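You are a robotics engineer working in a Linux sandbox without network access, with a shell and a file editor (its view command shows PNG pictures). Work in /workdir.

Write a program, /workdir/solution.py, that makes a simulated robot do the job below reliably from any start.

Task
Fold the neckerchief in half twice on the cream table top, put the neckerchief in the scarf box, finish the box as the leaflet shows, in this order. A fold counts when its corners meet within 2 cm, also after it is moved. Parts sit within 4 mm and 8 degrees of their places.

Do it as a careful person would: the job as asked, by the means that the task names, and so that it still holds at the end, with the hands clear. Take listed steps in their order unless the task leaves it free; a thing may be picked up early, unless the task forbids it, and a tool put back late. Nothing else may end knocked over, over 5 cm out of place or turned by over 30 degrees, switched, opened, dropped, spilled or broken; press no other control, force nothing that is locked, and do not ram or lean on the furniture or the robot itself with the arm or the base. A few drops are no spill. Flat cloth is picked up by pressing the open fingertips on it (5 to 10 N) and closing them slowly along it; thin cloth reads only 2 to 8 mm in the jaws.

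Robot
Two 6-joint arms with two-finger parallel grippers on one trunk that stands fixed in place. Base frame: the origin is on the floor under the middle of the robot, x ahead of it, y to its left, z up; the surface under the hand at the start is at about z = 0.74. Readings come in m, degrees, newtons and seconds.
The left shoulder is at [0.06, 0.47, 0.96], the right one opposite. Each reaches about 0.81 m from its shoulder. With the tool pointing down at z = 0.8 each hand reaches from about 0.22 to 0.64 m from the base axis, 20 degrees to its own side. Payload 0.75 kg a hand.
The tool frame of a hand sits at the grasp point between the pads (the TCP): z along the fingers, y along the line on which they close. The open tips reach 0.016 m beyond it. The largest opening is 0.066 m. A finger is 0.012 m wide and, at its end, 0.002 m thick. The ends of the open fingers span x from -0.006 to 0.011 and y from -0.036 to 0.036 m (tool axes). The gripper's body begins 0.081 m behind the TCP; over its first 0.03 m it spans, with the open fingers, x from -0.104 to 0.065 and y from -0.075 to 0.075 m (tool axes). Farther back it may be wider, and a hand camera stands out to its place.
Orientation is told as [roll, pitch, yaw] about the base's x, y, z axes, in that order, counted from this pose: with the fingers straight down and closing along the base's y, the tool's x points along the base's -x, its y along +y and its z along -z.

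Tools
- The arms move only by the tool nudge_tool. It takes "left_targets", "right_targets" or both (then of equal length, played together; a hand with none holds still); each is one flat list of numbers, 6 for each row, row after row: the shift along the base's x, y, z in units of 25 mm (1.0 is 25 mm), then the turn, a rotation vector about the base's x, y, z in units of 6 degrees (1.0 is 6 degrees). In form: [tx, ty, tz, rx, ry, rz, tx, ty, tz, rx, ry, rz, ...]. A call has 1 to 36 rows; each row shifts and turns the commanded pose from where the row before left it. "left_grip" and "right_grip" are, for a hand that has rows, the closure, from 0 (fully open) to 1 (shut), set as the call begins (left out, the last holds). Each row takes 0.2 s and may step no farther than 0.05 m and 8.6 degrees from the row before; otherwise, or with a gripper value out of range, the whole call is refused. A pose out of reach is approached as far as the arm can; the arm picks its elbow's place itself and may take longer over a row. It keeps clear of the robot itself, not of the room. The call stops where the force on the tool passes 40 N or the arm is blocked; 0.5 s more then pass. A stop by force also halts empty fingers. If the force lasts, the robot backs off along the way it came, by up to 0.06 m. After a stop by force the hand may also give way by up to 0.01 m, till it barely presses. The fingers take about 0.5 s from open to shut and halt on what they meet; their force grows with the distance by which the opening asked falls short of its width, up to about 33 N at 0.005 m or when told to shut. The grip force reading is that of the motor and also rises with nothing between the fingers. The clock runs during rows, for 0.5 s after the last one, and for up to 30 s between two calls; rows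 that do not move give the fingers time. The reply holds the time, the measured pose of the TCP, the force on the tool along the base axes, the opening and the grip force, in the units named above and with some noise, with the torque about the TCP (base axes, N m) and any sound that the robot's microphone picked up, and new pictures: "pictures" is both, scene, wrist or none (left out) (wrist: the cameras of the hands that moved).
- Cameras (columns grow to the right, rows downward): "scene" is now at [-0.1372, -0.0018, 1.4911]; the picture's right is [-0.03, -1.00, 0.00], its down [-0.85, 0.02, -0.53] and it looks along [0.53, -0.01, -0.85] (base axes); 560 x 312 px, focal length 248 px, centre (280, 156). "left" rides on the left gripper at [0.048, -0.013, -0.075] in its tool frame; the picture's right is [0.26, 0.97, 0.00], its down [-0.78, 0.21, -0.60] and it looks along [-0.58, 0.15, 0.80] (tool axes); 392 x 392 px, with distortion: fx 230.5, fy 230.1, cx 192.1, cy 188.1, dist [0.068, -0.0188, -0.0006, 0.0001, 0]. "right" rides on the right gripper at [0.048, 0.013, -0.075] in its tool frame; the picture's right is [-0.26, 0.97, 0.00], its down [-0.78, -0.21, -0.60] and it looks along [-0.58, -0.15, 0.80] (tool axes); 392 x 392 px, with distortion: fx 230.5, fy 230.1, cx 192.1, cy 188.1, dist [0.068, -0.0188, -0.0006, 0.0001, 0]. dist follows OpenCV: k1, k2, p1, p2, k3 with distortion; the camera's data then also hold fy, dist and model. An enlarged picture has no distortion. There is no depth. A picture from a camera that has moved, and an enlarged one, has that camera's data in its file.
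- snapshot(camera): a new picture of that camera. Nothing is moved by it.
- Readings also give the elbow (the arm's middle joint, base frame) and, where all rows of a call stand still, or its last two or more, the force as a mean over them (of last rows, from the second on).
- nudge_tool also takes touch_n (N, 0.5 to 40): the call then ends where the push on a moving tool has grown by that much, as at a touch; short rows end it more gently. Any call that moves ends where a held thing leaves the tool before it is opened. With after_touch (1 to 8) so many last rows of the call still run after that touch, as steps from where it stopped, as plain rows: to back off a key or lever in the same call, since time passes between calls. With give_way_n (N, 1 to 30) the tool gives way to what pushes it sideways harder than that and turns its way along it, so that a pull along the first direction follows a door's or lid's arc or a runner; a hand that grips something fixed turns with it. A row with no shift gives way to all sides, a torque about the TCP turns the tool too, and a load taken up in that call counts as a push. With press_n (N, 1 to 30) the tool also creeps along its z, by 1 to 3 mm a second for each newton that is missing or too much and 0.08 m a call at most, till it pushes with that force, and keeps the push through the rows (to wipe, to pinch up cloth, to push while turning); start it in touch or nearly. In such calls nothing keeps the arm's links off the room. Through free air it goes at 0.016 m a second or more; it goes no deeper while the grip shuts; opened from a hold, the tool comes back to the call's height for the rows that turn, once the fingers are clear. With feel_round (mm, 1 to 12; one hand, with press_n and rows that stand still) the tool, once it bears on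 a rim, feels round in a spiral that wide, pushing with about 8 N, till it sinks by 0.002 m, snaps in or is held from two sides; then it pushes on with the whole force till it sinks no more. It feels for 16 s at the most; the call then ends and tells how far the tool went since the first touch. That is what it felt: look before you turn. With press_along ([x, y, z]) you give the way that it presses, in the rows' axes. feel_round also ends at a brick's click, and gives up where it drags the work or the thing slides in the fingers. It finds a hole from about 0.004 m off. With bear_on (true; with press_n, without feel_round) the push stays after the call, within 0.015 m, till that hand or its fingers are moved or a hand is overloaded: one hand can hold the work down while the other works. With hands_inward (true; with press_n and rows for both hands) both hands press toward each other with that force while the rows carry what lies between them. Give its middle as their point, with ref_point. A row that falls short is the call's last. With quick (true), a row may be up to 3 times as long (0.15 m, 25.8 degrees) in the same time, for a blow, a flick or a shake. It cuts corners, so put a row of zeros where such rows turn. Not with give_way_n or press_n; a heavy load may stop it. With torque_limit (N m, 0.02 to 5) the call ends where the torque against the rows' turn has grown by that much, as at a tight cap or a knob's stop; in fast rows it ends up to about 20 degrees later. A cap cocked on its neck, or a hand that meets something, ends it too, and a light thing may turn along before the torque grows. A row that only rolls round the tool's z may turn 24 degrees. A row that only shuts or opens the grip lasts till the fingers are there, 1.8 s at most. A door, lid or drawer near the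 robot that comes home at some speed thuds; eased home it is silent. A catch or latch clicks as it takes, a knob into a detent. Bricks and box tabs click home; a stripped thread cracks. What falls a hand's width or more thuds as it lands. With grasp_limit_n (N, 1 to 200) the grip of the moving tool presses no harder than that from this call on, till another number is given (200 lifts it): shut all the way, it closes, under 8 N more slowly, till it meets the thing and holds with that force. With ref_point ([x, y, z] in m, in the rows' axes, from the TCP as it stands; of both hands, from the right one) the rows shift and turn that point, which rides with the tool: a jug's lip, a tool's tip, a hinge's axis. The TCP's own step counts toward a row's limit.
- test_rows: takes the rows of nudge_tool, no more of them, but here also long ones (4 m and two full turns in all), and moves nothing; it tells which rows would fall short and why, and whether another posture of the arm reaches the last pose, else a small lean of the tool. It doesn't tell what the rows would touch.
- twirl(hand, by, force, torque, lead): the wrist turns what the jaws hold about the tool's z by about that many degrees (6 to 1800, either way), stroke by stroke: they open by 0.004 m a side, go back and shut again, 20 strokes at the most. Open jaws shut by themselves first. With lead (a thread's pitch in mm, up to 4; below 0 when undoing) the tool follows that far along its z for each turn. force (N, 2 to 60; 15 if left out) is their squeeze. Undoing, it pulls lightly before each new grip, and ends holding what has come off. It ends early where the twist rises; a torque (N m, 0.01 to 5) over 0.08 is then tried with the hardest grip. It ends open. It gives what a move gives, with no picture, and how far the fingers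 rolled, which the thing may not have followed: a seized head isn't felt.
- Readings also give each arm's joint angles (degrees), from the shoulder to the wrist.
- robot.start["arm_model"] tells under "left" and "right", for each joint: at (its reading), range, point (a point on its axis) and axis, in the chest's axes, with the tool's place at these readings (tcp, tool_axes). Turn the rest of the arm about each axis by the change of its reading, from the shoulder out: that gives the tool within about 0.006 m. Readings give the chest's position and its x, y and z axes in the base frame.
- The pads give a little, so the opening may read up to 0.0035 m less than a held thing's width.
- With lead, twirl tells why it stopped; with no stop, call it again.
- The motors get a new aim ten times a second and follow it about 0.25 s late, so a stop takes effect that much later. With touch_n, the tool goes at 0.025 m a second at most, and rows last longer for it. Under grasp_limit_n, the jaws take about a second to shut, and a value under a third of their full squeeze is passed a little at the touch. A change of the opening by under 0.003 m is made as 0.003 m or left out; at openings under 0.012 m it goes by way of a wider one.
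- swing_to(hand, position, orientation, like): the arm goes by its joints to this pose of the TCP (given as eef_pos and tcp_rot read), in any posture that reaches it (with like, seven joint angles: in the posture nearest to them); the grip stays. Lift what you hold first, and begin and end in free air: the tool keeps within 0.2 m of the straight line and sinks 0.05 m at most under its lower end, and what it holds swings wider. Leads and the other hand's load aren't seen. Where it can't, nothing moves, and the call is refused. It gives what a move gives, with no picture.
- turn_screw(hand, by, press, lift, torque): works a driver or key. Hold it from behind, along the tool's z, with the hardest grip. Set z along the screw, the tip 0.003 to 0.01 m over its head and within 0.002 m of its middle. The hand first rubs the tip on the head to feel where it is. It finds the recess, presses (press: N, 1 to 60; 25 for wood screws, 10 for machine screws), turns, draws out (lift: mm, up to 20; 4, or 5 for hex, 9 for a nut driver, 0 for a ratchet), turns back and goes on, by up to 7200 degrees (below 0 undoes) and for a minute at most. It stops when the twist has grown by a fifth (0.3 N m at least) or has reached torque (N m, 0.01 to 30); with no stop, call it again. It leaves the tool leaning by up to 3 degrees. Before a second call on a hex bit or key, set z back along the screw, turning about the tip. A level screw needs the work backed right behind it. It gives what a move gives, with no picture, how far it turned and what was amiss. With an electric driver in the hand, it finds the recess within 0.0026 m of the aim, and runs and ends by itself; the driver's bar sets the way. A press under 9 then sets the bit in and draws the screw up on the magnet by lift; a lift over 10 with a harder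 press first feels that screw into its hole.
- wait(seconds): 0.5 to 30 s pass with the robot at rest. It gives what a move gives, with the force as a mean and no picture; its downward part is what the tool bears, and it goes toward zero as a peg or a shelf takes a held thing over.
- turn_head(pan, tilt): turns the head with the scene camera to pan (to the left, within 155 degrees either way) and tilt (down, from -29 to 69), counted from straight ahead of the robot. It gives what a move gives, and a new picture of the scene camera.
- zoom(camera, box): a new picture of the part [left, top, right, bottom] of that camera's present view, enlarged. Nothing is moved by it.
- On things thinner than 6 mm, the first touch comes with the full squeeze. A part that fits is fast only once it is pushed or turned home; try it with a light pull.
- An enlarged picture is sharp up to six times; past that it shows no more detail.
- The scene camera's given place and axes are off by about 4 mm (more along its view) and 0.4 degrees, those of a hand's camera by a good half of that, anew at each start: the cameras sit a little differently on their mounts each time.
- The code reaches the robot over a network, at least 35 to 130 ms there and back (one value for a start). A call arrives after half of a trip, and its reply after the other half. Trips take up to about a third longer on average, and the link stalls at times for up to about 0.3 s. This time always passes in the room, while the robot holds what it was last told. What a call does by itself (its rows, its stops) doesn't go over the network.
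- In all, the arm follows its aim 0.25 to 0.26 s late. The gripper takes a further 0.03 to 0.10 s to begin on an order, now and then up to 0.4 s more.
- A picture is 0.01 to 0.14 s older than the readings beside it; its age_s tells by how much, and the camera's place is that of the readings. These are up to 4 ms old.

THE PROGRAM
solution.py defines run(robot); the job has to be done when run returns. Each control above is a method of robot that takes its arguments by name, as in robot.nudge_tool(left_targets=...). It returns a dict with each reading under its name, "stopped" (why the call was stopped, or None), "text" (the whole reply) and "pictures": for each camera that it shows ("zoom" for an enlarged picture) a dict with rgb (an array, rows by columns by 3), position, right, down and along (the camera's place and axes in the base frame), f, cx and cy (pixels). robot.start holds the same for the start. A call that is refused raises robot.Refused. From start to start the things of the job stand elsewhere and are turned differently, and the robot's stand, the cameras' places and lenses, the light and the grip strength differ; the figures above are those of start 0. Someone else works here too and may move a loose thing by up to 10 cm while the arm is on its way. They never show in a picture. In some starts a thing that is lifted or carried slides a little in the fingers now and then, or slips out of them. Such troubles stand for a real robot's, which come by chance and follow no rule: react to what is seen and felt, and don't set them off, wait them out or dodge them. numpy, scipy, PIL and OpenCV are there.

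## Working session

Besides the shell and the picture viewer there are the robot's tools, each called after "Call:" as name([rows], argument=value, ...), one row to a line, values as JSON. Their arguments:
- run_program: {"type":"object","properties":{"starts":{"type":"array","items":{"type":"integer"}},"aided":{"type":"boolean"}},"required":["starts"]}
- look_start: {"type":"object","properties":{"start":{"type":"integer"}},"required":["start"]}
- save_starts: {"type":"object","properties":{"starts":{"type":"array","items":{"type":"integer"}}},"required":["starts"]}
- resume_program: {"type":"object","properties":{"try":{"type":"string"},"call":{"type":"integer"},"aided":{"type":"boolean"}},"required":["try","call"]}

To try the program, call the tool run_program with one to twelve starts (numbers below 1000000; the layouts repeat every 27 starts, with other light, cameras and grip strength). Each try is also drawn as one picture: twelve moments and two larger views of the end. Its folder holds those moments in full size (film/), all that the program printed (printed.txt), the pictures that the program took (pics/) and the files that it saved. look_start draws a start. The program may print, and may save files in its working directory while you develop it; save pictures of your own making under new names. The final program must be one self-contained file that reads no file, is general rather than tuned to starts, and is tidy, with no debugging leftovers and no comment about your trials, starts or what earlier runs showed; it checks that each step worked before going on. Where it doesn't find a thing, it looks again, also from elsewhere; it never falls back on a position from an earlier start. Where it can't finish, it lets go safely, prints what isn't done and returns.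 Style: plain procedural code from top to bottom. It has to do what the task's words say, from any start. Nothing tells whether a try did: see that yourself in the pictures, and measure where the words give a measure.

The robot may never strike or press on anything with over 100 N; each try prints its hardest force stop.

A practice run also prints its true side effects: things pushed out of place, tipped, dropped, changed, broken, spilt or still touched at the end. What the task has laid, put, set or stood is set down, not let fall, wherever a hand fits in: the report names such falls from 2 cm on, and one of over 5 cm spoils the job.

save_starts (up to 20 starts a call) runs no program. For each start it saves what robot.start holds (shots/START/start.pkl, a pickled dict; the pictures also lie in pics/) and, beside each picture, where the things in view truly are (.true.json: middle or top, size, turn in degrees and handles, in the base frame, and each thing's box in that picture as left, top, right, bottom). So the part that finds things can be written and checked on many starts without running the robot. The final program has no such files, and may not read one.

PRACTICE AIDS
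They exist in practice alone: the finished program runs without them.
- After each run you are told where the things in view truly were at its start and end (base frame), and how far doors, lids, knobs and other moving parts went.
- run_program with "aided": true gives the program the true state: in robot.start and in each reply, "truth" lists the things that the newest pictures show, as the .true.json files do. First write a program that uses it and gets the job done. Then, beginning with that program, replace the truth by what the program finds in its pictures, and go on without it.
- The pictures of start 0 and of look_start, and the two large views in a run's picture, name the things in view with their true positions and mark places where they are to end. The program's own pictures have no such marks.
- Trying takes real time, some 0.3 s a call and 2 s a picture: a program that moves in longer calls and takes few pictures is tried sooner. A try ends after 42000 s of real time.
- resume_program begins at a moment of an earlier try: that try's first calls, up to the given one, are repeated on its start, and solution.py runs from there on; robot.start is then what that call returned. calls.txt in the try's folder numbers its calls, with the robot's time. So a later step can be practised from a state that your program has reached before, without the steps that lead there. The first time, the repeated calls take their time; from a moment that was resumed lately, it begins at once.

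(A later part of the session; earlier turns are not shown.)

```bash
cd /workdir; cat dev/p1_core.py
```

```text
"""Folds the neckerchief twice, packs it and five small gifts into the scarf box, and puts the lid on.

All lengths are in metres in the base frame and all angles in degrees, joint angles (radians) apart.
"""
import cv2
import numpy as np
from scipy.ndimage import map_coordinates
from scipy.optimize import least_squares
from scipy.spatial import ConvexHull
from scipy.spatial.transform import Rotation

HANDS = ("left", "right")
SIDE = {"left": 1, "right": -1}
OTHER = {"left": "right", "right": "left"}
JOINTS = [0, 1, 3, 4, 5, 6]                 # the third of the seven readings is no joint
UP = np.array([0.0, 0.0, 1.0])
FINGERS_DOWN = np.diag([-1.0, 1.0, -1.0])
TIP = 0.016                                 # fingertips beyond the TCP
JAWS = 0.066                                # widest opening

W = {}                                      # the robot, its last reply and all that has been measured


class Trouble(Exception):
    """A step that cannot be finished."""


# ---------------------------------------------------------------- geometry

def unit(v):
    v = np.asarray(v, float)
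    return v / max(np.linalg.norm(v), 1e-12)


def dist(a, b):
    return float(np.linalg.norm(np.asarray(a, float) - np.asarray(b, float)))


def wrap(angle, period=360.0):
    return (angle + period / 2) % period - period / 2


def heading(angle):
    return np.array([np.cos(np.radians(angle)), np.sin(np.radians(angle))])


def bearing(v):
    return float(np.degrees(np.arctan2(v[1], v[0])))


def turn(rotvec):
    return cv2.Rodrigues(np.asarray(rotvec, float))[0]


def turn_of(matrix):
    return Rotation.from_matrix(matrix).as_rotvec()


def frame(position, rotation=None):
    T = np.eye(4)
    T[:3, 3] = position
    if rotation is not None:
        T[:3, :3] = rotation
    return T


def apply(T, points):
    return np.asarray(points, float) @ T[:3, :3].T + T[:3, 3]


def shifted(T, by):
    return frame(T[:3, 3] + by, T[:3, :3])


def above(xy, height):
    """The point that lies `height` over the table at xy."""
    return np.array([xy[0], xy[1], W["table"] + height])


def flat_frame(place, height=0.0):
    """The frame of a thing that lies level at place = (x, y, yaw)."""
    return frame(above(place, height), turn(UP * np.radians(place[2])))


def tool_pose(point, yaw, lean=0.0, toward=None, depth=TIP):
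    """The TCP pose that has the point `depth` along the fingers at `point`.

    The jaws close across the direction `yaw`; the fingers lean by `lean` toward the direction `toward`.
    """
    axis = np.append(heading((yaw if toward is None else toward) - 90), 0)
    R = turn(axis * np.radians(lean)) @ turn(UP * np.radians(yaw)) @ FINGERS_DOWN
    return frame(np.asarray(point, float) - depth * R[:, 2], R)


def between(A, B, t):
    R = turn(t * turn_of(B[:3, :3] @ A[:3, :3].T)) @ A[:3, :3]
    return frame(A[:3, 3] * (1 - t) + B[:3, 3] * t, R)


def gap(A, B):
    """The distance and the angle between two poses."""
    return dist(A[:3, 3], B[:3, 3]), float(np.degrees(np.linalg.norm(turn_of(B[:3, :3] @ A[:3, :3].T))))


# ---------------------------------------------------------------- the arms

def load_arms(start):
    chest = np.array(start["chest position"])
    for hand in HANDS:
        model = start["arm_model"][hand]
        W[hand] = {
            "at": np.radians(model["at"])[JOINTS],
            "range": np.radians(model["range"])[JOINTS],
            "axes": np.array([unit(model["axis"][j]) for j in JOINTS]),
            "points": np.array(model["point"])[JOINTS] + chest,
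            "tool": frame(model["tcp"] + chest, Rotation.from_matrix(np.array(model["tool_axes"]).T).as_matrix()),
            "offsets": np.zeros(6),         # true joint angles minus their readings
            "base": np.eye(4),              # true place of the whole arm, from its given one
            "mount": np.eye(4),             # true place of the hand's camera, from its given one
        }


def chain(hand, q):
    """The tool pose at the joint angles q, with each joint's axis and a point on it."""
    arm, T, axes, points = W[hand], np.eye(4), [], []
    for axis, point, angle in zip(arm["axes"], arm["points"], q - arm["at"]):
        axes.append(T[:3, :3] @ axis)
        points.append(apply(T, point))
        R = turn(axis * angle)
        T = T @ frame(point - R @ point, R)
    return T @ arm["tool"], np.array(axes), np.array(points)


def shoulder(hand):
    return W[hand]["points"][1]


def outward(hand, point):
    """The direction from the hand's shoulder to a point."""
    return bearing(np.asarray(point)[:2] - shoulder(hand)[:2])


def solve_arm(hand, goal, seed=None, margin=3.0):
    """True joint angles, elbow up, that give the pose; None if the arm cannot take it."""
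    goal = np.linalg.inv(W[hand]["base"]) @ goal
    if seed is None:
        waist = np.radians(outward(hand, goal[:3, 3] - 0.2 * goal[:3, 2])) * W[hand]["axes"][0][2]
        q = np.array([waist, 0.3, 1.4, 0.0, 1.2, 0.0])
        T, axes, _ = chain(hand, q)
        x = turn(np.cross(goal[:3, 2], T[:3, 2])) @ goal[:3, 0]
        q[5] = np.arctan2(np.cross(T[:3, 0], x) @ axes[5], T[:3, 0] @ x)
    else:
        q = np.array(seed)
    for _ in range(40):
        T, axes, points = chain(hand, q)
        error = np.r_[goal[:3, 3] - T[:3, 3], 0.2 * turn_of(goal[:3, :3] @ T[:3, :3].T)]
        if np.linalg.norm(error) < 2e-5:
            break
        J = np.vstack([np.cross(axes, T[:3, 3] - points).T, 0.2 * axes.T])
        step = np.linalg.solve(J.T @ J + 1e-5 * np.eye(6), J.T @ error)
        q += step * min(1.0, 0.3 / np.abs(step).max())
    else:
        return None
    if seed is None:
        q[5] = wrap(q[5], 2 * np.pi)
    low, high = W[hand]["range"].T
    room = np.radians(margin)
    if (q < low + room).any() or (q > high - room).any():
        return None
    if q[2] < np.radians(20) + room or q[2] > np.radians(155) or q[4] < np.radians(12) or abs(q[3]) > np.radians(100):
        return None                         # stretched, folded up, or close to a wrist flip
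    return q


def reaches(hand, *poses, margin=3.0):
    """Whether the arm can pass through these poses, one after the other."""
    q = None
    for T in poses:
        q = solve_arm(hand, T, q, margin)
        if q is None:
            return False
    return True


def read_joints(hand, reply=None):
    return np.radians((reply or W["reply"])[hand + "_joint angles"])[JOINTS]


def read_pose(hand, reply=None):
    reply = reply or W["reply"]
    R = Rotation.from_euler("xyz", reply[hand + "_tcp_rot"], degrees=True).as_matrix()
    return frame(reply[hand + "_eef_pos"], R @ FINGERS_DOWN)


def correction(hand, q, errors):
    """What takes a pose as read at the joint readings q to the true one."""
    return errors["base"] @ chain(hand, q + errors["offsets"])[0] @ np.linalg.inv(chain(hand, q)[0])


def pose(hand):
    """The true pose of the TCP."""
    return correction(hand, read_joints(hand), W[hand]) @ read_pose(hand)


def tips(hand):
    return apply(pose(hand), [0, 0, TIP])


def opening(hand):
    return W["reply"][hand + "_grip_width"]


# ---------------------------------------------------------------- moving

def nudge(rows, grips=None, **options):
    """One call of nudge_tool. rows: for each hand (n, 6) steps in metres and radians; grips: openings."""
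    scale = np.array([1 / 0.025] * 3 + [np.degrees(1) / 6] * 3)
    for hand, steps in rows.items():
        options[hand + "_targets"] = (np.asarray(steps, float) * scale).ravel().tolist()
    for hand, width in (grips or {}).items():
        options[hand + "_grip"] = float(np.clip(1 - width / JAWS, 0, 1))
    W["reply"] = W["robot"].nudge_tool(**options)
    return W["reply"]


def still(hands, count=1, grips=None, **options):
    return nudge({hand: np.zeros((count, 6)) for hand in hands}, grips, **options)


def play(postures, rest=0, grips=None, **options):
    """Takes the arms through true joint angles, one set a row, and then rests for some rows."""
    rows = {}
    for hand, path in postures.items():
        poses = [chain(hand, q - W[hand]["offsets"])[0] for q in path]
        poses.insert(0, chain(hand, read_joints(hand))[0])
        poses[0][:3, 3] = read_pose(hand)[:3, 3]
        rows[hand] = [np.r_[B[:3, 3] - A[:3, 3], turn_of(B[:3, :3] @ A[:3, :3].T)] for A, B in zip(poses, poses[1:])]
        rows[hand] += [np.zeros(6)] * rest
    count = len(next(iter(rows.values())))
    calls = -(-count // 36)
    for k, part in enumerate(np.array_split(np.arange(count), calls)):
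        chosen = {key: value for key, value in options.items() if key != "pictures" or k == calls - 1}
        reply = nudge({hand: [steps[i] for i in part] for hand, steps in rows.items()}, grips, **chosen)
        if reply["stopped"]:
            break
    return reply


def posture(hand):
    return read_joints(hand) + W[hand]["offsets"]


def glide(paths, step=0.03, **options):
    """Moves each hand along straight lines through its list of poses; the hands keep time."""
    now = {hand: pose(hand) for hand in paths}
    postures = {hand: [posture(hand)] for hand in paths}
    for goals in zip(*paths.values()):
        gaps = [gap(now[hand], goal) for hand, goal in zip(paths, goals)]
        count = int(np.ceil(max(max(d / step, a / 7.0, 0.01) for d, a in gaps)))
        for hand, goal in zip(paths, goals):
            for i in range(1, count + 1):
                q = solve_arm(hand, between(now[hand], goal, i / count), postures[hand][-1], margin=-3.0)
                if q is None:
                    raise Trouble(f"the {hand} arm cannot follow its path")
                postures[hand].append(q)
            now[hand] = goal
    return play({hand: path[1:] for hand, path in postures.items()}, **options)


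def swing(goals, step=0.04, **options):
    """Moves the hands by their joints to these poses, never lower on the way than at the lower end."""
    ends = {}
    for hand, goal in goals.items():
        ends[hand] = solve_arm(hand, goal, margin=0.0)
        if ends[hand] is None:
            raise Trouble(f"the {hand} arm cannot reach {np.round(goal[:3, 3], 2)}")
    t = np.linspace(0, 1, 25)[:, None]
    count = 1
    for hand, end in ends.items():
        poses = [chain(hand, q)[0] for q in posture(hand) * (1 - t) + end * t]
        pace = max(max(d / step, a / 7.5) for d, a in map(gap, poses, poses[1:]))
        count = max(count, int(np.ceil(pace * 24)))
    postures = {}
    for hand, end in ends.items():
        t = np.linspace(0, 1, count + 1)[1:, None]
        floor = min(pose(hand)[2, 3], goals[hand][2, 3])
        postures[hand] = []
        for q in posture(hand) * (1 - t) + end * t:
            T = W[hand]["base"] @ chain(hand, q)[0]
            raised = solve_arm(hand, shifted(T, UP * (floor - T[2, 3])), q, -3.0) if T[2, 3] < floor else None
            postures[hand].append(q if raised is None else raised)
    return play(postures, **options)


def settle(goals, within=0.002, tries=3, **options):
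    """Corrects what sag and friction have left between the hands and their goals."""
    for _ in range(tries):
        off = [hand for hand in goals if gap(pose(hand), goals[hand])[0] > within]
        if not off:
            break
        glide({hand: [goals[hand]] for hand in off}, step=0.01, rest=1, **options)


def rest_pose(hand):
    return tool_pose(shoulder(hand) + [0.24, 0.2 * SIDE[hand], 0.06], 0)


def park(*hands, **options):
    """Takes the hands up and out to the sides, where they hide nothing from the head camera."""
    hands = [hand for hand in hands if gap(pose(hand), rest_pose(hand))[0] > 0.03]
    low = {hand: [shifted(pose(hand), UP * (W["table"] + 0.13 - tips(hand)[2]))]
           for hand in hands if tips(hand)[2] < W["table"] + 0.11}
    low = {hand: path for hand, path in low.items() if reaches(hand, pose(hand), *path, margin=-3.0)}
    if low:
        glide(low)
    if hands:
        swing({hand: rest_pose(hand) for hand in hands}, **options)


# ---------------------------------------------------------------- the cameras

def given_frame(picture):
    axes = np.stack([picture["right"], picture["down"], picture["along"]], 1)
    return frame(picture["position"], Rotation.from_matrix(axes).as_matrix())


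def view_of(picture, camera):
    """A picture together with the true place of its camera."""
    view = {"rgb": picture["rgb"], "camera": camera, "given": given_frame(picture), "dist": picture.get("dist"),
            "f": np.array([picture["f"], picture.get("fy", picture["f"])]),
            "centre": np.array([picture["cx"], picture["cy"]])}
    if camera != "scene":
        view["q"] = read_joints(camera)
        view["tool"] = pose(camera)
        view["opening"] = opening(camera)
    view["T"] = camera_frame(view, W[camera])
    return view


def camera_frame(view, errors):
    T = view["given"] @ errors["mount"]
    return T if view["camera"] == "scene" else correction(view["camera"], view["q"], errors) @ T


def distort(view, xy):
    if view["dist"] is None:
        return xy
    k1, k2, p1, p2, k3 = view["dist"]
    x, y = xy[..., 0], xy[..., 1]
    r = np.minimum(x * x + y * y, 2.5)
    gain = 1 + k1 * r + k2 * r ** 2 + k3 * r ** 3
    return np.stack([x * gain + 2 * p1 * x * y + p2 * (r + 2 * x * x),
                     y * gain + p1 * (r + 2 * y * y) + 2 * p2 * x * y], -1)


def project(view, points, T=None):
    """Pixel coordinates of points; the middle of the first pixel is (0.5, 0.5)."""
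    T = view["T"] if T is None else T
    local = (np.asarray(points, float) - T[:3, 3]) @ T[:3, :3]
    return distort(view, local[..., :2] / np.maximum(local[..., 2:], 1e-3)) * view["f"] + view["centre"]


def rays(view, pixels):
    seen = (np.asarray(pixels, float) - view["centre"]) / view["f"]
    xy = seen.copy()
    for _ in range(6):
        xy += seen - distort(view, xy)
    return np.concatenate([xy, np.ones_like(xy[..., :1])], -1) @ view["T"][:3, :3].T


def on_level(view, pixels, height):
    """Where the rays through these pixels pass at `height` over the table."""
    way, eye = rays(view, pixels), view["T"][:3, 3]
    return eye + way * ((W["table"] + height - eye[2]) / np.minimum(way[..., 2:], -1e-3))


def sample(image, pixels):
    return map_coordinates(image, [pixels[..., 1] - 0.5, pixels[..., 0] - 0.5], order=1, mode="nearest")


def in_picture(view, pixels, border=1):
    rows, columns = view["rgb"].shape[:2]
    return ((pixels > border) & (pixels < np.array([columns, rows]) - border)).all(-1)


def look():
    W["overview"] = view_of(W["robot"].snapshot(camera="scene")["pictures"]["scene"], "scene")
    return W["overview"]


def look_at(points, border=0.02):
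    """An enlarged picture from the head camera that shows these points and a border round them."""
    wide = W["overview"]
    points = np.atleast_2d(points)
    pixels = project(wide, np.vstack([points + d for d in np.vstack([np.eye(3), -np.eye(3)]) * border]))
    size = np.array(wide["rgb"].shape[1::-1])
    half = size / 2 * np.clip((np.ptp(pixels, axis=0) / size).max(), 1 / 6, 0.9)
    middle = np.clip((pixels.min(0) + pixels.max(0)) / 2, half, size - half)
    box = np.round(np.r_[middle - half, middle + half]).astype(int).tolist()
    return view_of(W["robot"].zoom(camera="scene", box=box)["pictures"]["zoom"], "scene")


def hand_view(hand):
    """The picture that came with the last reply, or a new one."""
    pictures = W["reply"]["pictures"]
    return view_of((pictures if hand in pictures else W["robot"].snapshot(camera=hand)["pictures"])[hand], hand)


def plan_of(view, low, high, height, cell):
    """The picture redrawn from above at `height` over the table: rows go with x, columns with y."""
    x, y = np.meshgrid(np.arange(low[0], high[0], cell), np.arange(low[1], high[1], cell), indexing="ij")
    pixels = project(view, np.stack([x, y, np.full_like(x, W["table"] + height)], -1))
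    where = (pixels - 0.5).astype(np.float32)
    return cv2.remap(view["rgb"], where[..., 0], where[..., 1], cv2.INTER_LINEAR), in_picture(view, pixels)


def learn_tint(view):
    """Notes the colour of the cream table top in this camera: colours are told relative to it."""
    rgb, seen = plan_of(view, (0.25, -0.6), (0.7, 0.6), 0.0, 0.005)
    colours = rgb[seen].astype(float)
    light = colours[:, 1] > 0.7 * np.percentile(colours[:, 1], 90)
    W[view["camera"]]["tint"] = np.median(colours[light], 0)


def colour(view, rgb=None, blur=0.8):
    """Redness, blueness and lightness (logarithms; the table top has zero of each)."""
    rgb = cv2.GaussianBlur((view["rgb"] if rgb is None else rgb).astype(np.float32), (0, 0), blur)
    tint = W[view["camera"]]["tint"]
    r, g, b = np.moveaxis(np.log(rgb / tint + 0.04), -1, 0) - np.log(1.04)
    return r - g, b - g, np.maximum(np.maximum(r, g), b)


def navy(view, rgb=None):
    red, blue, light = colour(view, rgb)
    return (blue - red > 0.4) & (red < 0.05) & (blue > 0.25) & (light < -0.1)
```

```bash
cd /workdir; cat dev/p7_cloth.py dev/p7b_fold.py
```

```text
# ---------------------------------------------------------------- holding the cloth

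CLOTH_SQUEEZE = 7
PINCH_SPAN = 0.045
CORNER_HOLD = np.array([0.031, 0.015])      # along the edge on which the jaws close, and in from it


def holds_cloth(*hands):
    return all(opening(hand) > 0.0012 for hand in hands)


def pinch_choice(hand, xy, way, wish=None):
    """(cost, yaw, lean) of the easiest pinch at xy that closes along `way`; the cost is infinite if there is none."""
    best = (np.inf, 0.0, 0.0)
    out = outward(hand, xy)
    for yaw in (out + wrap(bearing(way) + side - out) for side in (90, -90)):
        ahead = 1 if abs(yaw - out) < 90 else -1
        for lean in np.array([0, 6, 12, -8, 18, 24, -16, 30, 36]) * ahead:
            T = tool_pose(above(xy, 0.0), yaw, lean)
            if clearance(gripper_points(T, PINCH_SPAN), np.array([PLATE])) > 0.012 and reaches(hand, T, shifted(T, UP * 0.08)):
                best = min(best, (abs(lean) / 15 + abs(yaw - (out if wish is None else wish)) / 90, yaw, lean))
                break
    return best


def hover(spots, aside=0.0):
    """Brings the open hands over their spots (xy, yaw, lean), each from its own side, and has their cameras look."""
    goals = {hand: tool_pose(above(xy, 0.075), yaw, lean) for hand, (xy, yaw, lean) in spots.items()}
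    if aside:
        swing({hand: shifted(T, [0, aside * SIDE[hand], 0.03]) for hand, T in goals.items()})
    swing(goals, grips={hand: JAWS for hand in spots}, rest=2, pictures="wrist")


def close_look(hand, plan, xy):
    """Where the hand's picture shows the bit of cloth that the plan has at xy; None if it is no longer there."""
    view = hand_view(hand)
    close = cloth_plan(view, xy - 0.12, xy + 0.12)
    points = xy + patch((-0.09, 0.09), (-0.09, 0.09))
    points = points[np.linalg.norm(points - xy, axis=1) < 0.09]
    shift = np.zeros(2)
    for blur in (0.005, 0.002):
        due = plan_at(plan, points, blur)[0]

        def misses(shift):
            ink, seen = plan_at(close, points + shift, blur)
            return (ink - seen * due) / max(np.linalg.norm(seen * due), 1e-3)
        shift = least_squares(lambda shift: np.r_[misses(shift), 10 * shift], shift, x_scale=1e-3, max_nfev=12).x
    note("close look", hand, shift * 1000, "%.2f" % (misses(shift) ** 2).sum())
    dump("close_" + hand, (view, plan["view"], xy))
    return xy + shift if (misses(shift) ** 2).sum() < 0.6 and np.linalg.norm(shift) < 0.012 else None


def come_down(goals, span):
    """Lowers the hands to their goals in steps that never go back up, so that the joints' friction keeps its way."""
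    for attempt in range(3):
        glide({hand: [shifted(T, UP * 0.04)] for hand, T in goals.items()}, step=0.02, grips={hand: span for hand in goals})
        for room in (0.029, 0.021, 0.015, 0.01, 0.006, 0.003):
            glide({hand: [shifted(T, UP * min(room, pose(hand)[2, 3] - T[2, 3] - 0.0015))] for hand, T in goals.items()}, step=0.015)
        note("down", [(pose(hand) - T)[:3, 3] * 1000 for hand, T in goals.items()])
        if all(abs((pose(hand) - T)[:3, 3] @ T[:3, 1]) < 0.002 for hand, T in goals.items()):
            break


def press_on(spots, high=0.0, span=PINCH_SPAN, force=7):
    """Presses the open fingertips evenly on the cloth at each spot (xy, yaw, lean)."""
    come_down({hand: tool_pose(above(xy, 0.002 + high), yaw, lean) for hand, (xy, yaw, lean) in spots.items()}, span)
    still(spots, 8, press_n=force)
    level = {hand: np.r_[0, 0, 0, np.cross(UP, pose(hand)[:3, 1]) * pose(hand)[2, 1]] for hand in spots}
    nudge({hand: [row] + [np.zeros(6)] * 3 for hand, row in level.items()}, press_n=force)
    note("pressed", [(tips(hand) - above(spots[hand][0], 0)) * 1000 for hand in spots])
    peek("pressed", spots)
    for hand, (_, yaw, _) in spots.items():
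        W[hand]["yaw"] = yaw


def gather(hands, force=7):
    """Shuts the pressing fingers slowly."""
    still(hands, 10, {hand: 0 for hand in hands}, press_n=force, grasp_limit_n=CLOTH_SQUEEZE)
    for squeeze in (CLOTH_SQUEEZE + 2, CLOTH_SQUEEZE + 5):
        stuck = [hand for hand in hands if opening(hand) > 0.0055]
        if stuck:
            note("stuck", [opening(hand) for hand in hands])
            still(stuck, 5, {hand: 0 for hand in stuck}, press_n=force, grasp_limit_n=squeeze)
    note("pinched", [(hand, opening(hand)) for hand in hands])
    peek("pinched", hands)


def pinch(spots, high=0.0, span=PINCH_SPAN, force=7):
    """Pinches the cloth at each spot (xy, yaw, lean) and lifts a little; tells whether the hands have it."""
    press_on(spots, high, span, force)
    gather(list(spots), force)
    lift(spots, 0.04)
    note("lifted", [opening(hand) for hand in spots])
    return holds_cloth(*spots)


def leaning_poses(hand, points, sideways):
    """Tool poses for (x, y, height, yaw) of the fingertips, leaning outward or sideways as far as the reach asks for."""
    def toward(xy):
        return -90 * SIDE[hand] if sideways else outward(hand, xy)
    leans = [0]
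    for *xy, height, yaw in points:
        out = outward(hand, xy)             # the motors' aim lies above and beyond the sagging hand
        poses = ((lean, tool_pose(above(xy, height), yaw, lean, toward(xy))) for lean in range(max(leans[-1] - 8, 0), 110, 4))
        leans.append(next((lean for lean, T in poses if reaches(hand, T, shifted(T, np.r_[0.012 * heading(out), 0.025]), margin=5)), None))
        if leans[-1] is None:
            raise Trouble(f"the {hand} arm cannot carry the cloth to {np.round([*xy, height], 2)}")
    leans, steps = np.array(leans[1:]), np.arange(len(points))
    leans = (leans - 6 * abs(steps[:, None] - steps)).max(1)
    leans = np.convolve(np.pad(leans, 1, "edge"), [0.25, 0.5, 0.25], "valid")
    return [tool_pose(above(xy, height), yaw, lean, toward(xy)) for (*xy, height, yaw), lean in zip(points, leans)]


def haul(paths, pace=0.03, sideways=False, **options):
    """Takes the fingertips through (x, y, height, yaw); tells whether the cloth is still in them."""
    points = {hand: [np.r_[tips(hand) - UP * W["table"], W[hand]["yaw"]]] for hand in paths}
    for goals in zip(*paths.values()):
        count = int(max(max(dist(points[hand][-1][:3], goal[:3]) / pace, abs(points[hand][-1][3] - goal[3]) / 6)
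                        for hand, goal in zip(paths, goals))) + 1
        for hand, goal in zip(paths, goals):
            points[hand] += list(np.linspace(points[hand][-1], goal, count + 1)[1:])
    for hand, way in points.items():        # the wrist does not roll all the way round
        for point in way[1:]:
            point[3] = np.clip(point[3], outward(hand, point) - 160, outward(hand, point) + 160)
    glide({hand: leaning_poses(hand, way[1:], sideways) for hand, way in points.items()}, step=max(pace, 0.046), **options)
    for hand, way in points.items():
        W[hand]["yaw"] = way[-1][3]
    return holds_cloth(*paths)


def haul_both(path, half, yaws, line="cloth middle", **options):
    """Takes both hands, `half` to either side of the cloth's middle line, through (x, height)."""
    return haul({hand: [(x, W[line] + SIDE[hand] * half, height, yaws[hand]) for x, height in path] for hand in HANDS},
                **options)


def let_go(*hands):
    """Lowers what the hands hold of the cloth, opens them and lifts them off."""
    high = [hand for hand in hands if holds_cloth(hand) and opening(hand) < 0.02 and tips(hand)[2] > W["table"] + 0.05]
    if high:
        haul({hand: [(*tips(hand)[:2], 0.04 + BOX_HIGH * (clearance([above(tips(hand), 0)], blocks_but("cloth")) < 0.04),
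                      W[hand]["yaw"])] for hand in high})
    still(hands, 3, {hand: 0.035 for hand in hands})
    glide({hand: [shifted(pose(hand), -0.07 * pose(hand)[:3, 2])] for hand in hands}, step=0.015)


# ---------------------------------------------------------------- spreading the cloth

def flipped(sheet):
    return sheet[[0, 2, 1]]


def corner_grip(hand, plan, sheet):
    """The pinch (xy, yaw, lean) at a flat corner, along whichever edge suits the hand better, and the sheet along that edge."""
    choices = []
    for way in (sheet, flipped(sheet)):
        cost, yaw, lean = pinch_choice(hand, on_sheet(way, CORNER_HOLD), way[1])
        choices.append((cost + 4 * (print_misses(plan, way, patch((0.006, 0.065), (0.006, 0.03)), 0.002) ** 2).sum(), yaw, lean, way))
    cost, yaw, lean, way = min(choices, key=lambda choice: choice[0])
    return (on_sheet(way, CORNER_HOLD), yaw, lean) if cost < np.inf else None, way


def edge_grips(hand, plan, way):
    """Pinches (xy, yaw, lean) that the hand can make on the cloth's edge, farthest in this way first."""
    spots = [(xy, *pinch_choice(hand, xy, along)) for xy, along in edge_spots(plan, way)]
    return [(xy, yaw, lean) for xy, cost, yaw, lean in spots if cost < 2.8]


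def take_tip(hand, way):
    """Pinches the corner that trails the hanging cloth in this way. Gives where it lay, or None."""
    for attempt in range(3):
        park(hand)
        plan = see_cloth()
        outline = plan["low"] + cloth_outline(plan)[0] * plan["cell"]
        last = (outline @ way).max()
        corners = [sheet for sheet, _ in find_corners(plan, 0.42) if sheet[0] @ way > last - 0.04]
        spot, sheet = corner_grip(hand, plan, corners[0]) if corners and attempt == 0 else (None, None)
        if spot is not None:
            hover({hand: spot})
            xy = close_look(hand, plan, spot[0])
            spot = spot if xy is None else (xy, *spot[1:])
        else:
            spots = [spot for spot in edge_grips(hand, plan, way) if spot[0] @ way > last - 0.08]
            if not spots:
                return None
            spot = spots[attempt // 2 % len(spots)]
            hover({hand: spot})
        dump("tip", (plan["view"], corners, spot))
        note("tip", hand, len(corners), spot)
        if pinch({hand: spot}):
            return spot[0]
    return None


def hang_by_two_corners(attempt):
    """From any heap: gets a corner into each hand, two that are neighbours. Gives the hands' yaws, or None.

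    Hung from a point of its edge, the cloth ends in a corner; hung from that point and that corner, in the next one.
    """
    y = cloth_middle()
    spots = edge_grips("left", see_cloth(), heading(125))
    if not spots:
        return None
    hover({"left": spots[attempt % len(spots)]})
    if not pinch({"left": spots[attempt % len(spots)]}, 0.005):
        return None
    end = np.array([0.62, y + 0.25])
    if not haul({"left": [(*tips("left")[:2], 0.3, W["left"]["yaw"]), (0.27, -0.06, 0.55, -66)]}, rest=4):
        return None
    if not haul({"left": [(0.3, -0.035, 0.53, -60), (*end, 0.08, -25)]}, rest=1):
        return None
    way = unit([0.27, -0.06] - end)
    tip = take_tip("right", way)
    if tip is None:
        return None
    mark("PC")
    half = 0.47 * (dist(end, tip) + 0.02)
    yaws = {"left": -45, "right": W["right"]["yaw"] + 90 - bearing(-way)}
    if not haul_both([(0.42, 0.2), (0.24, 0.42)], half, yaws, rest=4) or not haul_both([(0.28, 0.35), (0.58, 0.08)], half, yaws):
        return None
    let_go("left")
    if take_tip("left", heading(180)) is None or not holds_cloth("right"):
        return None
    return {"left": W["left"]["yaw"] - 45, "right": yaws["right"]}


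def lay_away(yaws):
    """Lets the cloth hang from two corners and lays it out away from the robot."""
    haul_both([(0.4, 0.2), (0.2, 0.43)], 0.15, yaws, rest=4)
    mark("hang1")
    haul_both([(0.21, 0.39), (0.29, 0.35), (0.63, 0.035)], 0.15, yaws, rest=1)


# ---------------------------------------------------------------- folding

MIDDLE_HOLD = np.array([CLOTH / 2, 0.014])
MIDDLE_PATCHES = [patch((CLOTH / 2 - half, CLOTH / 2 + half), (0.006, depth)) for half, depth in ((0.06, 0.15), (0.09, 0.18), (0.045, 0.21))]


def ahead():
    """How much farther off than usual the table begins."""
    return max(W["near"] - 0.222, 0.0)


def edge_middle(plan, edge):
    """The sheet at the middle of an edge, set along it by the dots and by the stripe's length from the corners."""
    sheet, stripe = edge[3, 0], 0.0172
    middle = on_sheet(sheet, (CLOTH / 2, stripe))
    fits = [fit_print(plan, sheet, uv) for uv in MIDDLE_PATCHES]
    shifts = [0.0] + [(on_sheet(fit, (CLOTH / 2, stripe)) - middle) @ sheet[1] for fit, miss in fits if miss < 0.15]
    for first, way in ((0, 1), (6, -1)):
        if all((i, 0) in edge for i in range(first, 3, way)):
            points = [on_sheet(edge[i, 0], (NODES[i] - way * (NODES[0] - stripe) * (i == first), stripe)) for i in range(first, 3 + way, way)]
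            shifts.append(way * (CLOTH / 2 - stripe - sum(map(dist, points, points[1:]))))
    note("middle", np.array(shifts) * 1000)
    return np.vstack([sheet[0] + np.median(shifts) * sheet[1], sheet[1:]])


def pinch_pair(plan, spots):
    """Both hands pinch their spots (xy, yaw, lean), after a close look."""
    hover(spots)
    seen = {hand: close_look(hand, plan, spot[0]) for hand, spot in spots.items()}
    return all(xy is not None for xy in seen.values()) and pinch({hand: (seen[hand], *spots[hand][1:]) for hand in spots})


def middle_spots(plan, edges):
    """Pinches (xy, yaw, lean) for both hands at the middles of two opposite edges; None if there are none."""
    choices = []
    for pair in zip(edges, edges[2:] + edges[:2]):
        if all((3, 0) in edge for edge in pair) and pair[0][3, 0][2] @ heading(-90) > 0.6:
            sheets = {hand: edge_middle(plan, edge) for hand, edge in zip(HANDS, pair)}
            spots, total = {}, 0
            for hand, sheet in sheets.items():
                xy = on_sheet(sheet, MIDDLE_HOLD) + OFFSET[hand] * sheet[1] * np.sign(sheet[1][0])
                cost, yaw, lean = pinch_choice(hand, xy, sheet[1], bearing(sheet[2]))
                spots[hand], total = (xy, yaw, lean), total + cost
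            choices.append((total, spots))
    cost, spots = min(choices, key=lambda choice: choice[0], default=(np.inf, None))
    return spots if cost < 4 else None


def first_fold(plan, spots):
    """Lifts the cloth by the middles of two edges, so that it hangs double, and lays it down away from the robot."""
    if not pinch_pair(plan, spots):
        return False
    yaws = {hand: W[hand]["yaw"] - wrap(W[hand]["yaw"] - 90, 180) for hand in HANDS}
    x = ahead()
    if not haul_both([(np.mean([tips(hand)[0] for hand in HANDS]) - 0.05, 0.22), (x + 0.25, 0.27), (x + 0.195, 0.21)], 0.182, yaws, "fold line", rest=8):
        return False
    hanging("hangA")
    mark("hangA")
    lay = [(0.275, 0.195), (0.35, 0.145), (0.395, 0.09), (0.415, 0.06), (0.428, 0.035), (0.435, 0.015)]
    if not haul_both(np.array(lay) + [x, 0], 0.182, yaws, "fold line", pace=0.12, quick=True, rest=1):
        return False
    meet("laid")
    still(HANDS, 3, {hand: 0.03 for hand in HANDS})
    glide({hand: [shifted(pose(hand), [0.03, 0, 0.003]), shifted(pose(hand), [0.035, 0, 0.07])] for hand in HANDS}, step=0.012)
    return True


def cloth_ends(plan, start, way):
    """How far the cloth goes on from a point in this way."""
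    filled = cloth_outline(plan)[1].astype(np.float32)
    steps = np.arange(0, 0.25, 0.001)
    inside = map_coordinates(filled, ((start + steps[:, None] * unit(way) - plan["low"]) / plan["cell"]).T, order=1)
    return float(steps[np.argmax(np.r_[inside[:-1], 0] < 0.5)])


def second_fold(plan, edge):
    """Lifts the double cloth by the middles of its long sides, and lays it down toward the box."""
    near = edge_middle(plan, edge)
    far = edge[3, 2]
    inner = on_sheet(far, (CLOTH / 2, NODES[2]))
    holds = [(on_sheet(near, (CLOTH / 2, OPT["depth"])), near), (inner + unit(far[2]) * (cloth_ends(plan, inner, far[2]) - 0.014), far)]
    choices = []
    for hands in (HANDS, HANDS[::-1]):
        spots, total = {}, 0
        for hand, (xy, sheet), back in zip(hands, holds, (180, 0)):
            cost, yaw, lean = pinch_choice(hand, xy, sheet[1], outward(hand, xy) + wrap(bearing(sheet[2]) + back - outward(hand, xy)))
            spots[hand], total = (xy, yaw, lean), total + cost
        choices.append((total, spots))
    spots = min(choices, key=lambda choice: choice[0])[1]
    hands = list(spots)
    for hand in hands:
        hover({hand: spots[hand]}, 0.1)
        xy = close_look(hand, plan, spots[hand][0])
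        if xy is None:
            return False
        spots[hand] = (xy, *spots[hand][1:])
    if not OPT["take"](hands, spots, unit(near[1]) * np.sign(near[1][1])):
        return False
    length = dist(holds[0][0], holds[1][0])
    note("bar", dist(*(tips(hand)[:2] for hand in hands)), length)
    x, y = 0.26 + ahead(), -0.11 if hands[0] == "left" else -0.03
    yaws = {hand: W[hand]["yaw"] - wrap(W[hand]["yaw"], 90) for hand in hands}

    def bar(path, **options):
        return haul({hand: [(x + k * length, y + across, height, yaws[hand]) for across, height in path] for k, hand in enumerate(hands)},
                    sideways=True, **options)
    if not bar([(W["fold line"] - y + 0.02, 0.14), (0.19, 0.24), (0.23, 0.2)], rest=8):
        return False
    note("hangB", [tips(h) for h in hands], [opening(h) for h in hands], [np.degrees(np.arccos(-pose(h)[2, 2])) for h in hands])
    oc("hangB")
    mark("hangB")
    if not bar([(0.155, 0.185), (0.08, 0.14), (0.038, 0.085), (0.018, 0.055), (0.006, 0.033), (0.0, 0.016)], pace=0.12, quick=True, rest=1):
        return False
    meet("laid2")
    mark("laid2")
    still(HANDS, 3, {hand: 0.035 for hand in HANDS})
    haul({hand: [(tips(hand)[0], y - sweep, height, yaws[hand]) for sweep, height in ((0.03, 0.014), (0.035, 0.08))] for hand in HANDS},
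         pace=0.012, sideways=True)
    return True
```

```bash
cd /workdir; cat dev/p6_print.py dev/p8_dev.py dev/x_util.py dev/m_x.py dev/build.py
```

```text
# ---------------------------------------------------------------- reading the neckerchief's print

CLOTH = 0.39                                # length of a side
LYING = 0.002                               # height of the cloth's upper face on the table
CELL = 0.002


def ink_of_print(u, v):
    """The print at the distances u and v from two edges: 1 is white, 0 red and -1 blue."""
    inside = np.minimum(np.minimum(u, CLOTH - u), np.minimum(v, CLOTH - v))
    i, j = np.round((u - CLOTH / 2) / 0.03), np.round((v - CLOTH / 2) / 0.03)
    off = abs(u - CLOTH / 2 - 0.03 * i) + abs(v - CLOTH / 2 - 0.03 * j)
    dots = np.where((i + j) % 2, off < 0.008, 0.6 * (off < 0.0035)) * (inside > 0.06)
    return dots + (abs(inside - 0.0172) < 0.0033) - 1.0 * (abs(inside - 0.0455) < 0.0055)


def soft_print(blur):
    """The blurred print, one cell a millimetre."""
    if ("print", blur) not in W:
        u, v = (np.mgrid[:round(CLOTH * 1000), :round(CLOTH * 1000)] + 0.5) / 1000
        W["print", blur] = cv2.GaussianBlur(ink_of_print(u, v).astype(np.float32), (0, 0), blur * 1000)
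    return W["print", blur]


def cloth_plan(view, low, high, height=LYING, cell=CELL):
    """The inks that a picture shows between two corners of the table, redrawn from above."""
    fine, seen = plan_of(view, low, np.asarray(high) + 1e-6, height, cell / 2)
    red, blue, light = colour(view, fine, 0.5)
    if view["camera"] != "scene":           # the black fingers hide what is behind them
        seen &= cv2.dilate(((light < -1.1) & (red < 0.3) & (blue < 0.3)).astype(np.uint8), np.ones((5, 5))) == 0
    ink = np.clip((0.8 - red) / 0.6, 0, 1) * np.clip((0.28 - blue) / 0.08, -1, 1)
    rows, columns = np.array(ink.shape) // 2 * 2
    ink, red, seen = (cv2.resize(part[:rows, :columns].astype(np.float32), (columns // 2, rows // 2), interpolation=cv2.INTER_AREA)
                      for part in (ink * seen, cloth_red(view, fine) & seen, seen))
    return {"ink": ink, "red": red > 0.5, "seen": seen > 0.9, "low": np.asarray(low) + cell / 4, "cell": cell}


def plan_at(plan, points, blur):
    """The blurred ink at these points of the table, and how well they are seen."""
    if blur not in plan:
        plan[blur] = [cv2.GaussianBlur(plan[part].astype(np.float32), (0, 0), blur / plan["cell"]) for part in ("ink", "seen")]
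    return [map_coordinates(part, ((points - plan["low"]) / plan["cell"]).T, order=1) for part in plan[blur]]


def print_misses(plan, sheet, uv, blur):
    """How the plan differs from the print at the cloth points uv, laid out by sheet = (corner, way of u, way of v)."""
    ink, seen = plan_at(plan, on_sheet(sheet, uv), blur)
    due = map_coordinates(soft_print(blur + 0.0003), uv.T * 1000 - 0.5, order=1, mode="nearest")
    return (ink - seen * due) / max(np.linalg.norm(seen * due), 1e-3) + (seen.mean() < 0.4) / np.sqrt(len(uv))


def on_sheet(sheet, uv):
    return sheet[0] + np.asarray(uv, float) @ sheet[1:]


def patch(u_range, v_range):
    return np.mgrid[u_range[0]:u_range[1]:0.0025, v_range[0]:v_range[1]:0.0025].reshape(2, -1).T


def fit_print(plan, sheet, uv, blurs=(0.003, 0.0015)):
    """Shifts, turns and shears the sheet till its print matches the plan at uv; gives it with what is left over."""
    middle = uv.mean(0)

    def laid(x):
        ways = np.array([heading(x[2]) * x[4], heading(x[3]) * x[5]])
        return np.vstack([x[:2] - middle @ ways, ways])
    x = np.r_[on_sheet(sheet, middle), bearing(sheet[1]), bearing(sheet[2]), 1.0, 1.0]
    for blur in blurs:
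        x = least_squares(lambda x: np.r_[print_misses(plan, laid(x), uv, blur), 2.0 * (x[4:] - 1)], x,
                          x_scale=[1e-3, 1e-3, 1.0, 1.0, 0.02, 0.02], max_nfev=12).x
    return laid(x), float((print_misses(plan, laid(x), uv, blurs[-1]) ** 2).sum())


CORNER_PATCH = patch((0.006, 0.085), (0.006, 0.085))


def find_corners(plan, limit=0.5):
    """The cloth's corners that lie flat and in sight, clearest first: (sheet, how badly the print matches)."""
    ink = cv2.GaussianBlur(plan["ink"], (0, 0), 0.002 / plan["cell"])
    reach = int(0.1 / plan["cell"])
    grid = np.stack(np.mgrid[-reach:reach + 1, -reach:reach + 1], -1) * plan["cell"]
    halves = {1: [], -1: []}
    for angle in range(0, 360, 6):
        for side, misses in halves.items():
            u, v = grid @ heading(angle), grid @ heading(angle + 90 * side)
            used = ((v > 0.005) & (v < np.minimum(u, 0.062)) & (u < 0.085)).astype(np.float32)
            due = used * map_coordinates(soft_print(0.0023), [u * 1000, v * 1000], order=1, mode="nearest")
            misses.append(1 + (cv2.filter2D(ink * ink, -1, used) - 2 * cv2.filter2D(ink, -1, due)) / (due ** 2).sum())
    first, second = np.array(halves[1]), np.array(halves[-1])
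    both = np.array([first + np.roll(second, -k, 0) + 0.02 * abs(k - 15) for k in range(12, 19)])
    best = both.min((0, 1)) / 2
    fits = []
    while best.min() < limit + 0.25 and len(fits) < 8:
        i, j = np.unravel_index(best.argmin(), best.shape)
        k, angle = np.unravel_index(both[:, :, i, j].argmin(), both.shape[:2])
        sheet = np.array([plan["low"] + plan["cell"] * np.array([i, j]), heading(6 * angle), heading(6 * (angle + 12 + k))])
        fits.append(fit_print(plan, sheet, CORNER_PATCH))
        cv2.circle(best, (int(j), int(i)), int(0.035 / plan["cell"]), 9.0, -1)
    corners = []
    for sheet, miss in sorted(fits, key=lambda fit: fit[1]):
        if miss < limit and abs(sheet[1] @ sheet[2]) < 0.42 and all(dist(sheet[0], other[0]) > 0.025 for other, _ in corners):
            corners.append((sheet, miss))
    return corners


NODES = np.linspace(0.03, CLOTH - 0.03, 7)  # the print is followed from node to node


def node_patch(node):
    return patch(*np.clip(NODES[list(node), None] + [-0.045, 0.045], [0.006, 0.08], [CLOTH - 0.08, CLOTH - 0.006]))


def follow_print(plan, corner):
    """How the cloth lies as far as its print can be followed from a corner: a sheet for each node (i, j)."""
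    sheets, waiting, tried = {}, [(0.0, (0, 0), corner)], []
    while waiting:
        waiting.sort(key=lambda entry: -entry[0])
        _, node, guess = waiting.pop()
        if node in sheets or tried.count(node) > 1:
            continue
        tried.append(node)
        sheet, miss = fit_print(plan, guess, node_patch(node), (0.004, 0.002))
        uv = NODES[list(node)]
        if miss < 0.3 and dist(on_sheet(sheet, uv), on_sheet(guess, uv)) < 0.01 and abs(sheet[1] @ sheet[2]) < 0.45:
            sheets[node] = sheet
            waiting += [(miss, (node[0] + i, node[1] + j), sheet) for i, j in ((1, 0), (0, 1), (-1, 0), (0, -1))
                        if 0 <= node[0] + i < len(NODES) and 0 <= node[1] + j < len(NODES)]
    return sheets


def flat_part(plan):
    """The largest part of the cloth that can be followed from one of its corners."""
    best = {}
    for corner, _ in find_corners(plan, 0.4):
        if all(dist(on_sheet(sheet, NODES[list(node)]), corner[0]) > 0.06 for node, sheet in best.items()):
            best = max(best, follow_print(plan, corner), key=len)
    return best


def by_edges(sheets):
    """The same sheets four times, told from each edge in turn; the next edge begins where this one ends."""
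    edges = [sheets]
    for _ in range(3):
        edges.append({(j, len(NODES) - 1 - i): np.array([on_sheet(sheet, (CLOTH, 0)), sheet[2], -sheet[1]])
                      for (i, j), sheet in edges[-1].items()})
    return edges


def cloth_middle():
    """The y on which the cloth is spread: between box and lid, and as nearly ahead of the robot as can be."""
    return W["cloth middle"]


def see_cloth():
    """The plan of the table's middle, from the head camera."""
    low, high = np.array([0.2, cloth_middle() - 0.3]), np.array([0.68, cloth_middle() + 0.3])
    view = look_at([above((x, y), 0.0) for x in (low[0] + 0.02, high[0]) for y in (low[1], high[1])], 0.0)
    plan = cloth_plan(view, low, high)
    plan["view"] = view  # DEV
    return plan


def cloth_outline(plan):
    """The outline of the largest piece of cloth in the plan, as cells and as a filled mask."""
    filled = np.zeros(plan["red"].shape, np.uint8)
    closed = cv2.morphologyEx(plan["red"].astype(np.uint8), cv2.MORPH_CLOSE, np.ones((5, 5)))
    outlines = cv2.findContours(closed, cv2.RETR_EXTERNAL, cv2.CHAIN_APPROX_NONE)[0]
    if not outlines or max(map(cv2.contourArea, outlines)) * plan["cell"] ** 2 < 0.002:
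        raise Trouble("the neckerchief is not in sight")
    outline = max(outlines, key=cv2.contourArea)
    return outline[:, 0, ::-1], cv2.drawContours(filled, [outline], -1, 1, -1)


def edge_spots(plan, way):
    """Places where the white stripe runs along the cloth's outline, farthest in this way first: (xy, way of the stripe)."""
    filled = cloth_outline(plan)[1]
    depth = cv2.distanceTransform(filled, cv2.DIST_L2, 5) * plan["cell"]
    cells = np.argwhere((depth > 0.011) & (depth < 0.021))
    white = np.maximum(plan["ink"], 0) * (depth > 0.004)
    steps = np.linspace(-0.022, 0.022, 12)[:, None] / plan["cell"]
    ways = COMPASS[:18]
    lines = [np.moveaxis(cells[:, None] + steps * along, -1, 0) for along in ways]
    stripe = np.array([map_coordinates(white, line, order=1).mean(1) for line in lines])
    on_cloth = np.array([np.minimum(map_coordinates(depth, line, order=1).min(1) / 0.006, 1) for line in lines])
    scores = 0.05 * np.minimum(stripe / 0.6, 1) + 0.03 * on_cloth + cells @ way * plan["cell"]
    spots = []
    for k in np.argsort(-scores.max(0)):
        xy = plan["low"] + cells[k] * plan["cell"]
        if len(spots) < 8 and all(dist(xy, other) > 0.03 for other, _ in spots):
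            spots.append((xy, ways[scores[:, k].argmax()]))
    return spots


# ======== development only
import pickle, base64, zlib, time
np.set_printoptions(precision=3, suppress=True, linewidth=200)
LOG = open("log.txt", "w")
CALLS = [0]
def note(*a):
    print("%.0f #%d" % (W["reply"]["time_s"], CALLS[0]), *a, file=LOG, flush=True)
class Tap:
    def __init__(self, robot): self._r = robot; self.start = robot.start; self.Refused = robot.Refused
    def __getattr__(self, name):
        def call(**kw):
            r = getattr(self._r, name)(**kw); CALLS[0] += 1
            if r.get("truth"):
                for t in r["truth"]: TRUTH[t["name"] + ("" if "centre" in t else " top")] = t
            if r.get("stopped") and "as much as was asked" not in r["stopped"] or "short" in r["text"]:
                note("!!", name, r.get("stopped"), [l for l in r["text"].split("\n") if "short" in l])
            for l in r["text"].split("\n"):
                if "sound" in l or "hear" in l: note("~~", l)
            return r
        return call
TRUTH = {}
def mark(name):
    pickle.dump(({k: v for k, v in W.items() if k != "robot" and isinstance(k, str)}, CALLS[0]), open("mark_%s.pkl" % name, "wb"))
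    note("MARK", name, CALLS[0])
def dump(name, obj):
    pickle.dump((obj, {k: v for k, v in W.items() if k != "robot" and isinstance(k, str)}, dict(TRUTH)), open("%03d_%s.pkl" % (CALLS[0], name), "wb"))
def begin(robot):
    if STATE:
        st = robot.start
        key = min(STATE, key=lambda k: abs(k[-1] - st.get("time_s", k[-1])) + (np.abs(np.array(k[:-1]) - st["left_joint angles"]).sum() if "left_joint angles" in st else 0))
        state, n = pickle.loads(zlib.decompress(base64.b64decode(STATE[key])))
        W.update(state); W["robot"] = Tap(robot); CALLS[0] = n; W["reply"]["pictures"] = {}
        if "left_eef_pos" in robot.start: W["reply"] = robot.start
        note("resumed", n, list(st)[:6]); look()
        return False
    W.update(robot=Tap(robot), reply=robot.start, table=0.74, scene={"mount": np.eye(4)})
    load_arms(robot.start)
    return True
def oc(tag=''):
    look()
    if 'neckerchief' not in TRUTH: return None
    t=TRUTH['neckerchief']; note(tag,np.array(t['own_corners']).ravel(),t['lies_open']); return np.array(t['own_corners'])
def st(tag,h):
    r=W['reply']; note(tag,tips(h),r[h+'_ft_force'],r[h+'_grip_width'],r[h+'_gripper_force'])
PEEK=[0]
def peek(tag,hands):
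    if PEEK[0]:
        for h in hands: dump("peek_%s_%s"%(tag,h),hand_view(h))
def meet(tag):
    c=oc(tag)
    if c is not None:
        d=sorted((round(1000*dist(c[i],c[j])),i,j) for i in range(4) for j in range(i)); note(tag,'MEET',d[:2],'max',d[-1][0])
    return c
OFFSET={'left':0,'right':0}
def hanging(tag):
    c=oc()
    if c is None: return
    for h in HANDS:
        t=tips(h); k=np.argsort(abs(c[:,1]-t[1]))[:2]; note(tag,h,k,[(c[i]-t)*1000 for i in sorted(k)])
OPT={}
import os
def pick(options):
    k=len(os.listdir('/workdir/runs')); note('PICK',k,options[k%len(options)]); return options[k%len(options)]
def zone(V, c=(.42, 0), b=.25): V.append(look_at([above(c, 0)], b))
def brief(tag,h,t0):
    r=W['reply']
    note(tag,'dt %.1f'%(r['time_s']-t0),'z %.4f'%tips(h)[2],'tilt %.1f %.1f'%tuple(np.degrees(pose(h)[2,[1,0]])),'fz',r[h+'_ft_force'][2],'w',r[h+'_grip_width'],'F',r[h+'_gripper_force'])
def crop(v): return {'rgb':cv2.resize(v['rgb'][10:290,56:336],(312,312))}
def guarded(f):
    def run(robot):
        V=[]; begin(robot)
        try: f(V)
        except Exception as e:
            import traceback; note('EXC',traceback.format_exc()[-700:])
        dump('x',V)
    return run
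@guarded
def run(V):
    lay_out(); hands=['left','right']; x,y,length=.26,-.11,.172
    h0,path=pick([(.185,[(.07,.135),(.12,.12),(.17,.105),(.22,.08),(.26,.04),(.28,.01)]),
                  (.185,[(.07,.14),(.1,.135),(.12,.133),(.14,.131),(.16,.129),(.18,.125),(.2,.115),(.22,.1),(.24,.08),(.255,.055),(.27,.03),(.28,.01)])])
    yaws={h:W[h]['yaw'] for h in hands}
    def bar(path, **options):
        return haul({hand: [(x + k * length, y + .235 - d, height, yaws[hand]) for d, height in path] for k, hand in enumerate(hands)}, sideways=True, **options)
    for k in range(2): bar([(0,h0)],pace=.01,rest=2)
    note('hang',[tips(h) for h in hands]); oc('hangB')
    bar(path,pace=.125,quick=True,rest=1); note('end',[tips(h) for h in hands])
    meet('laid2')
    still(HANDS, 3, {hand: 0.035 for hand in HANDS})
    haul({hand: [(*(tips(hand)[:2]-[0,sweep]), height, yaws[hand]) for sweep, height in ((0.03, 0.014), (0.035, 0.08))] for hand in HANDS}, pace=0.012, sideways=True)
    for h in HANDS: swing({h:shifted(pose(h),[0,.15*SIDE[h],.03])})
    park(*HANDS); meet('fold2'); V.append(see_cloth()['view']); mark('fold2')
"""build.py main_file [mark.pkl] : concatenates dev/p*.py + main into solution.py"""
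import sys,glob,zlib,base64,pickle
parts=sorted(glob.glob('/workdir/dev/p[1-7]*.py'))+['/workdir/dev/p8_dev.py']
src=''.join(open(p).read() for p in parts)
st={}
for f in sys.argv[2:]:
    b=open(f,'rb').read(); s,n=pickle.loads(b); print(f.split('/')[-2],'resume at call',n)
    s={k:v for k,v in s.items() if k!='overview'}; s['reply']={k:v for k,v in s['reply'].items() if k!='pictures'}
    st[tuple(s['reply']['left_joint angles'])+(s['reply']['time_s'],)]=base64.b64encode(zlib.compress(pickle.dumps((s,n)))).decode()
src+="STATE = %r\n"%st+open("/workdir/dev/x_util.py").read()+open(sys.argv[1]).read()
compile(src,'solution.py','exec')
open('/workdir/solution.py','w').write(src)
```

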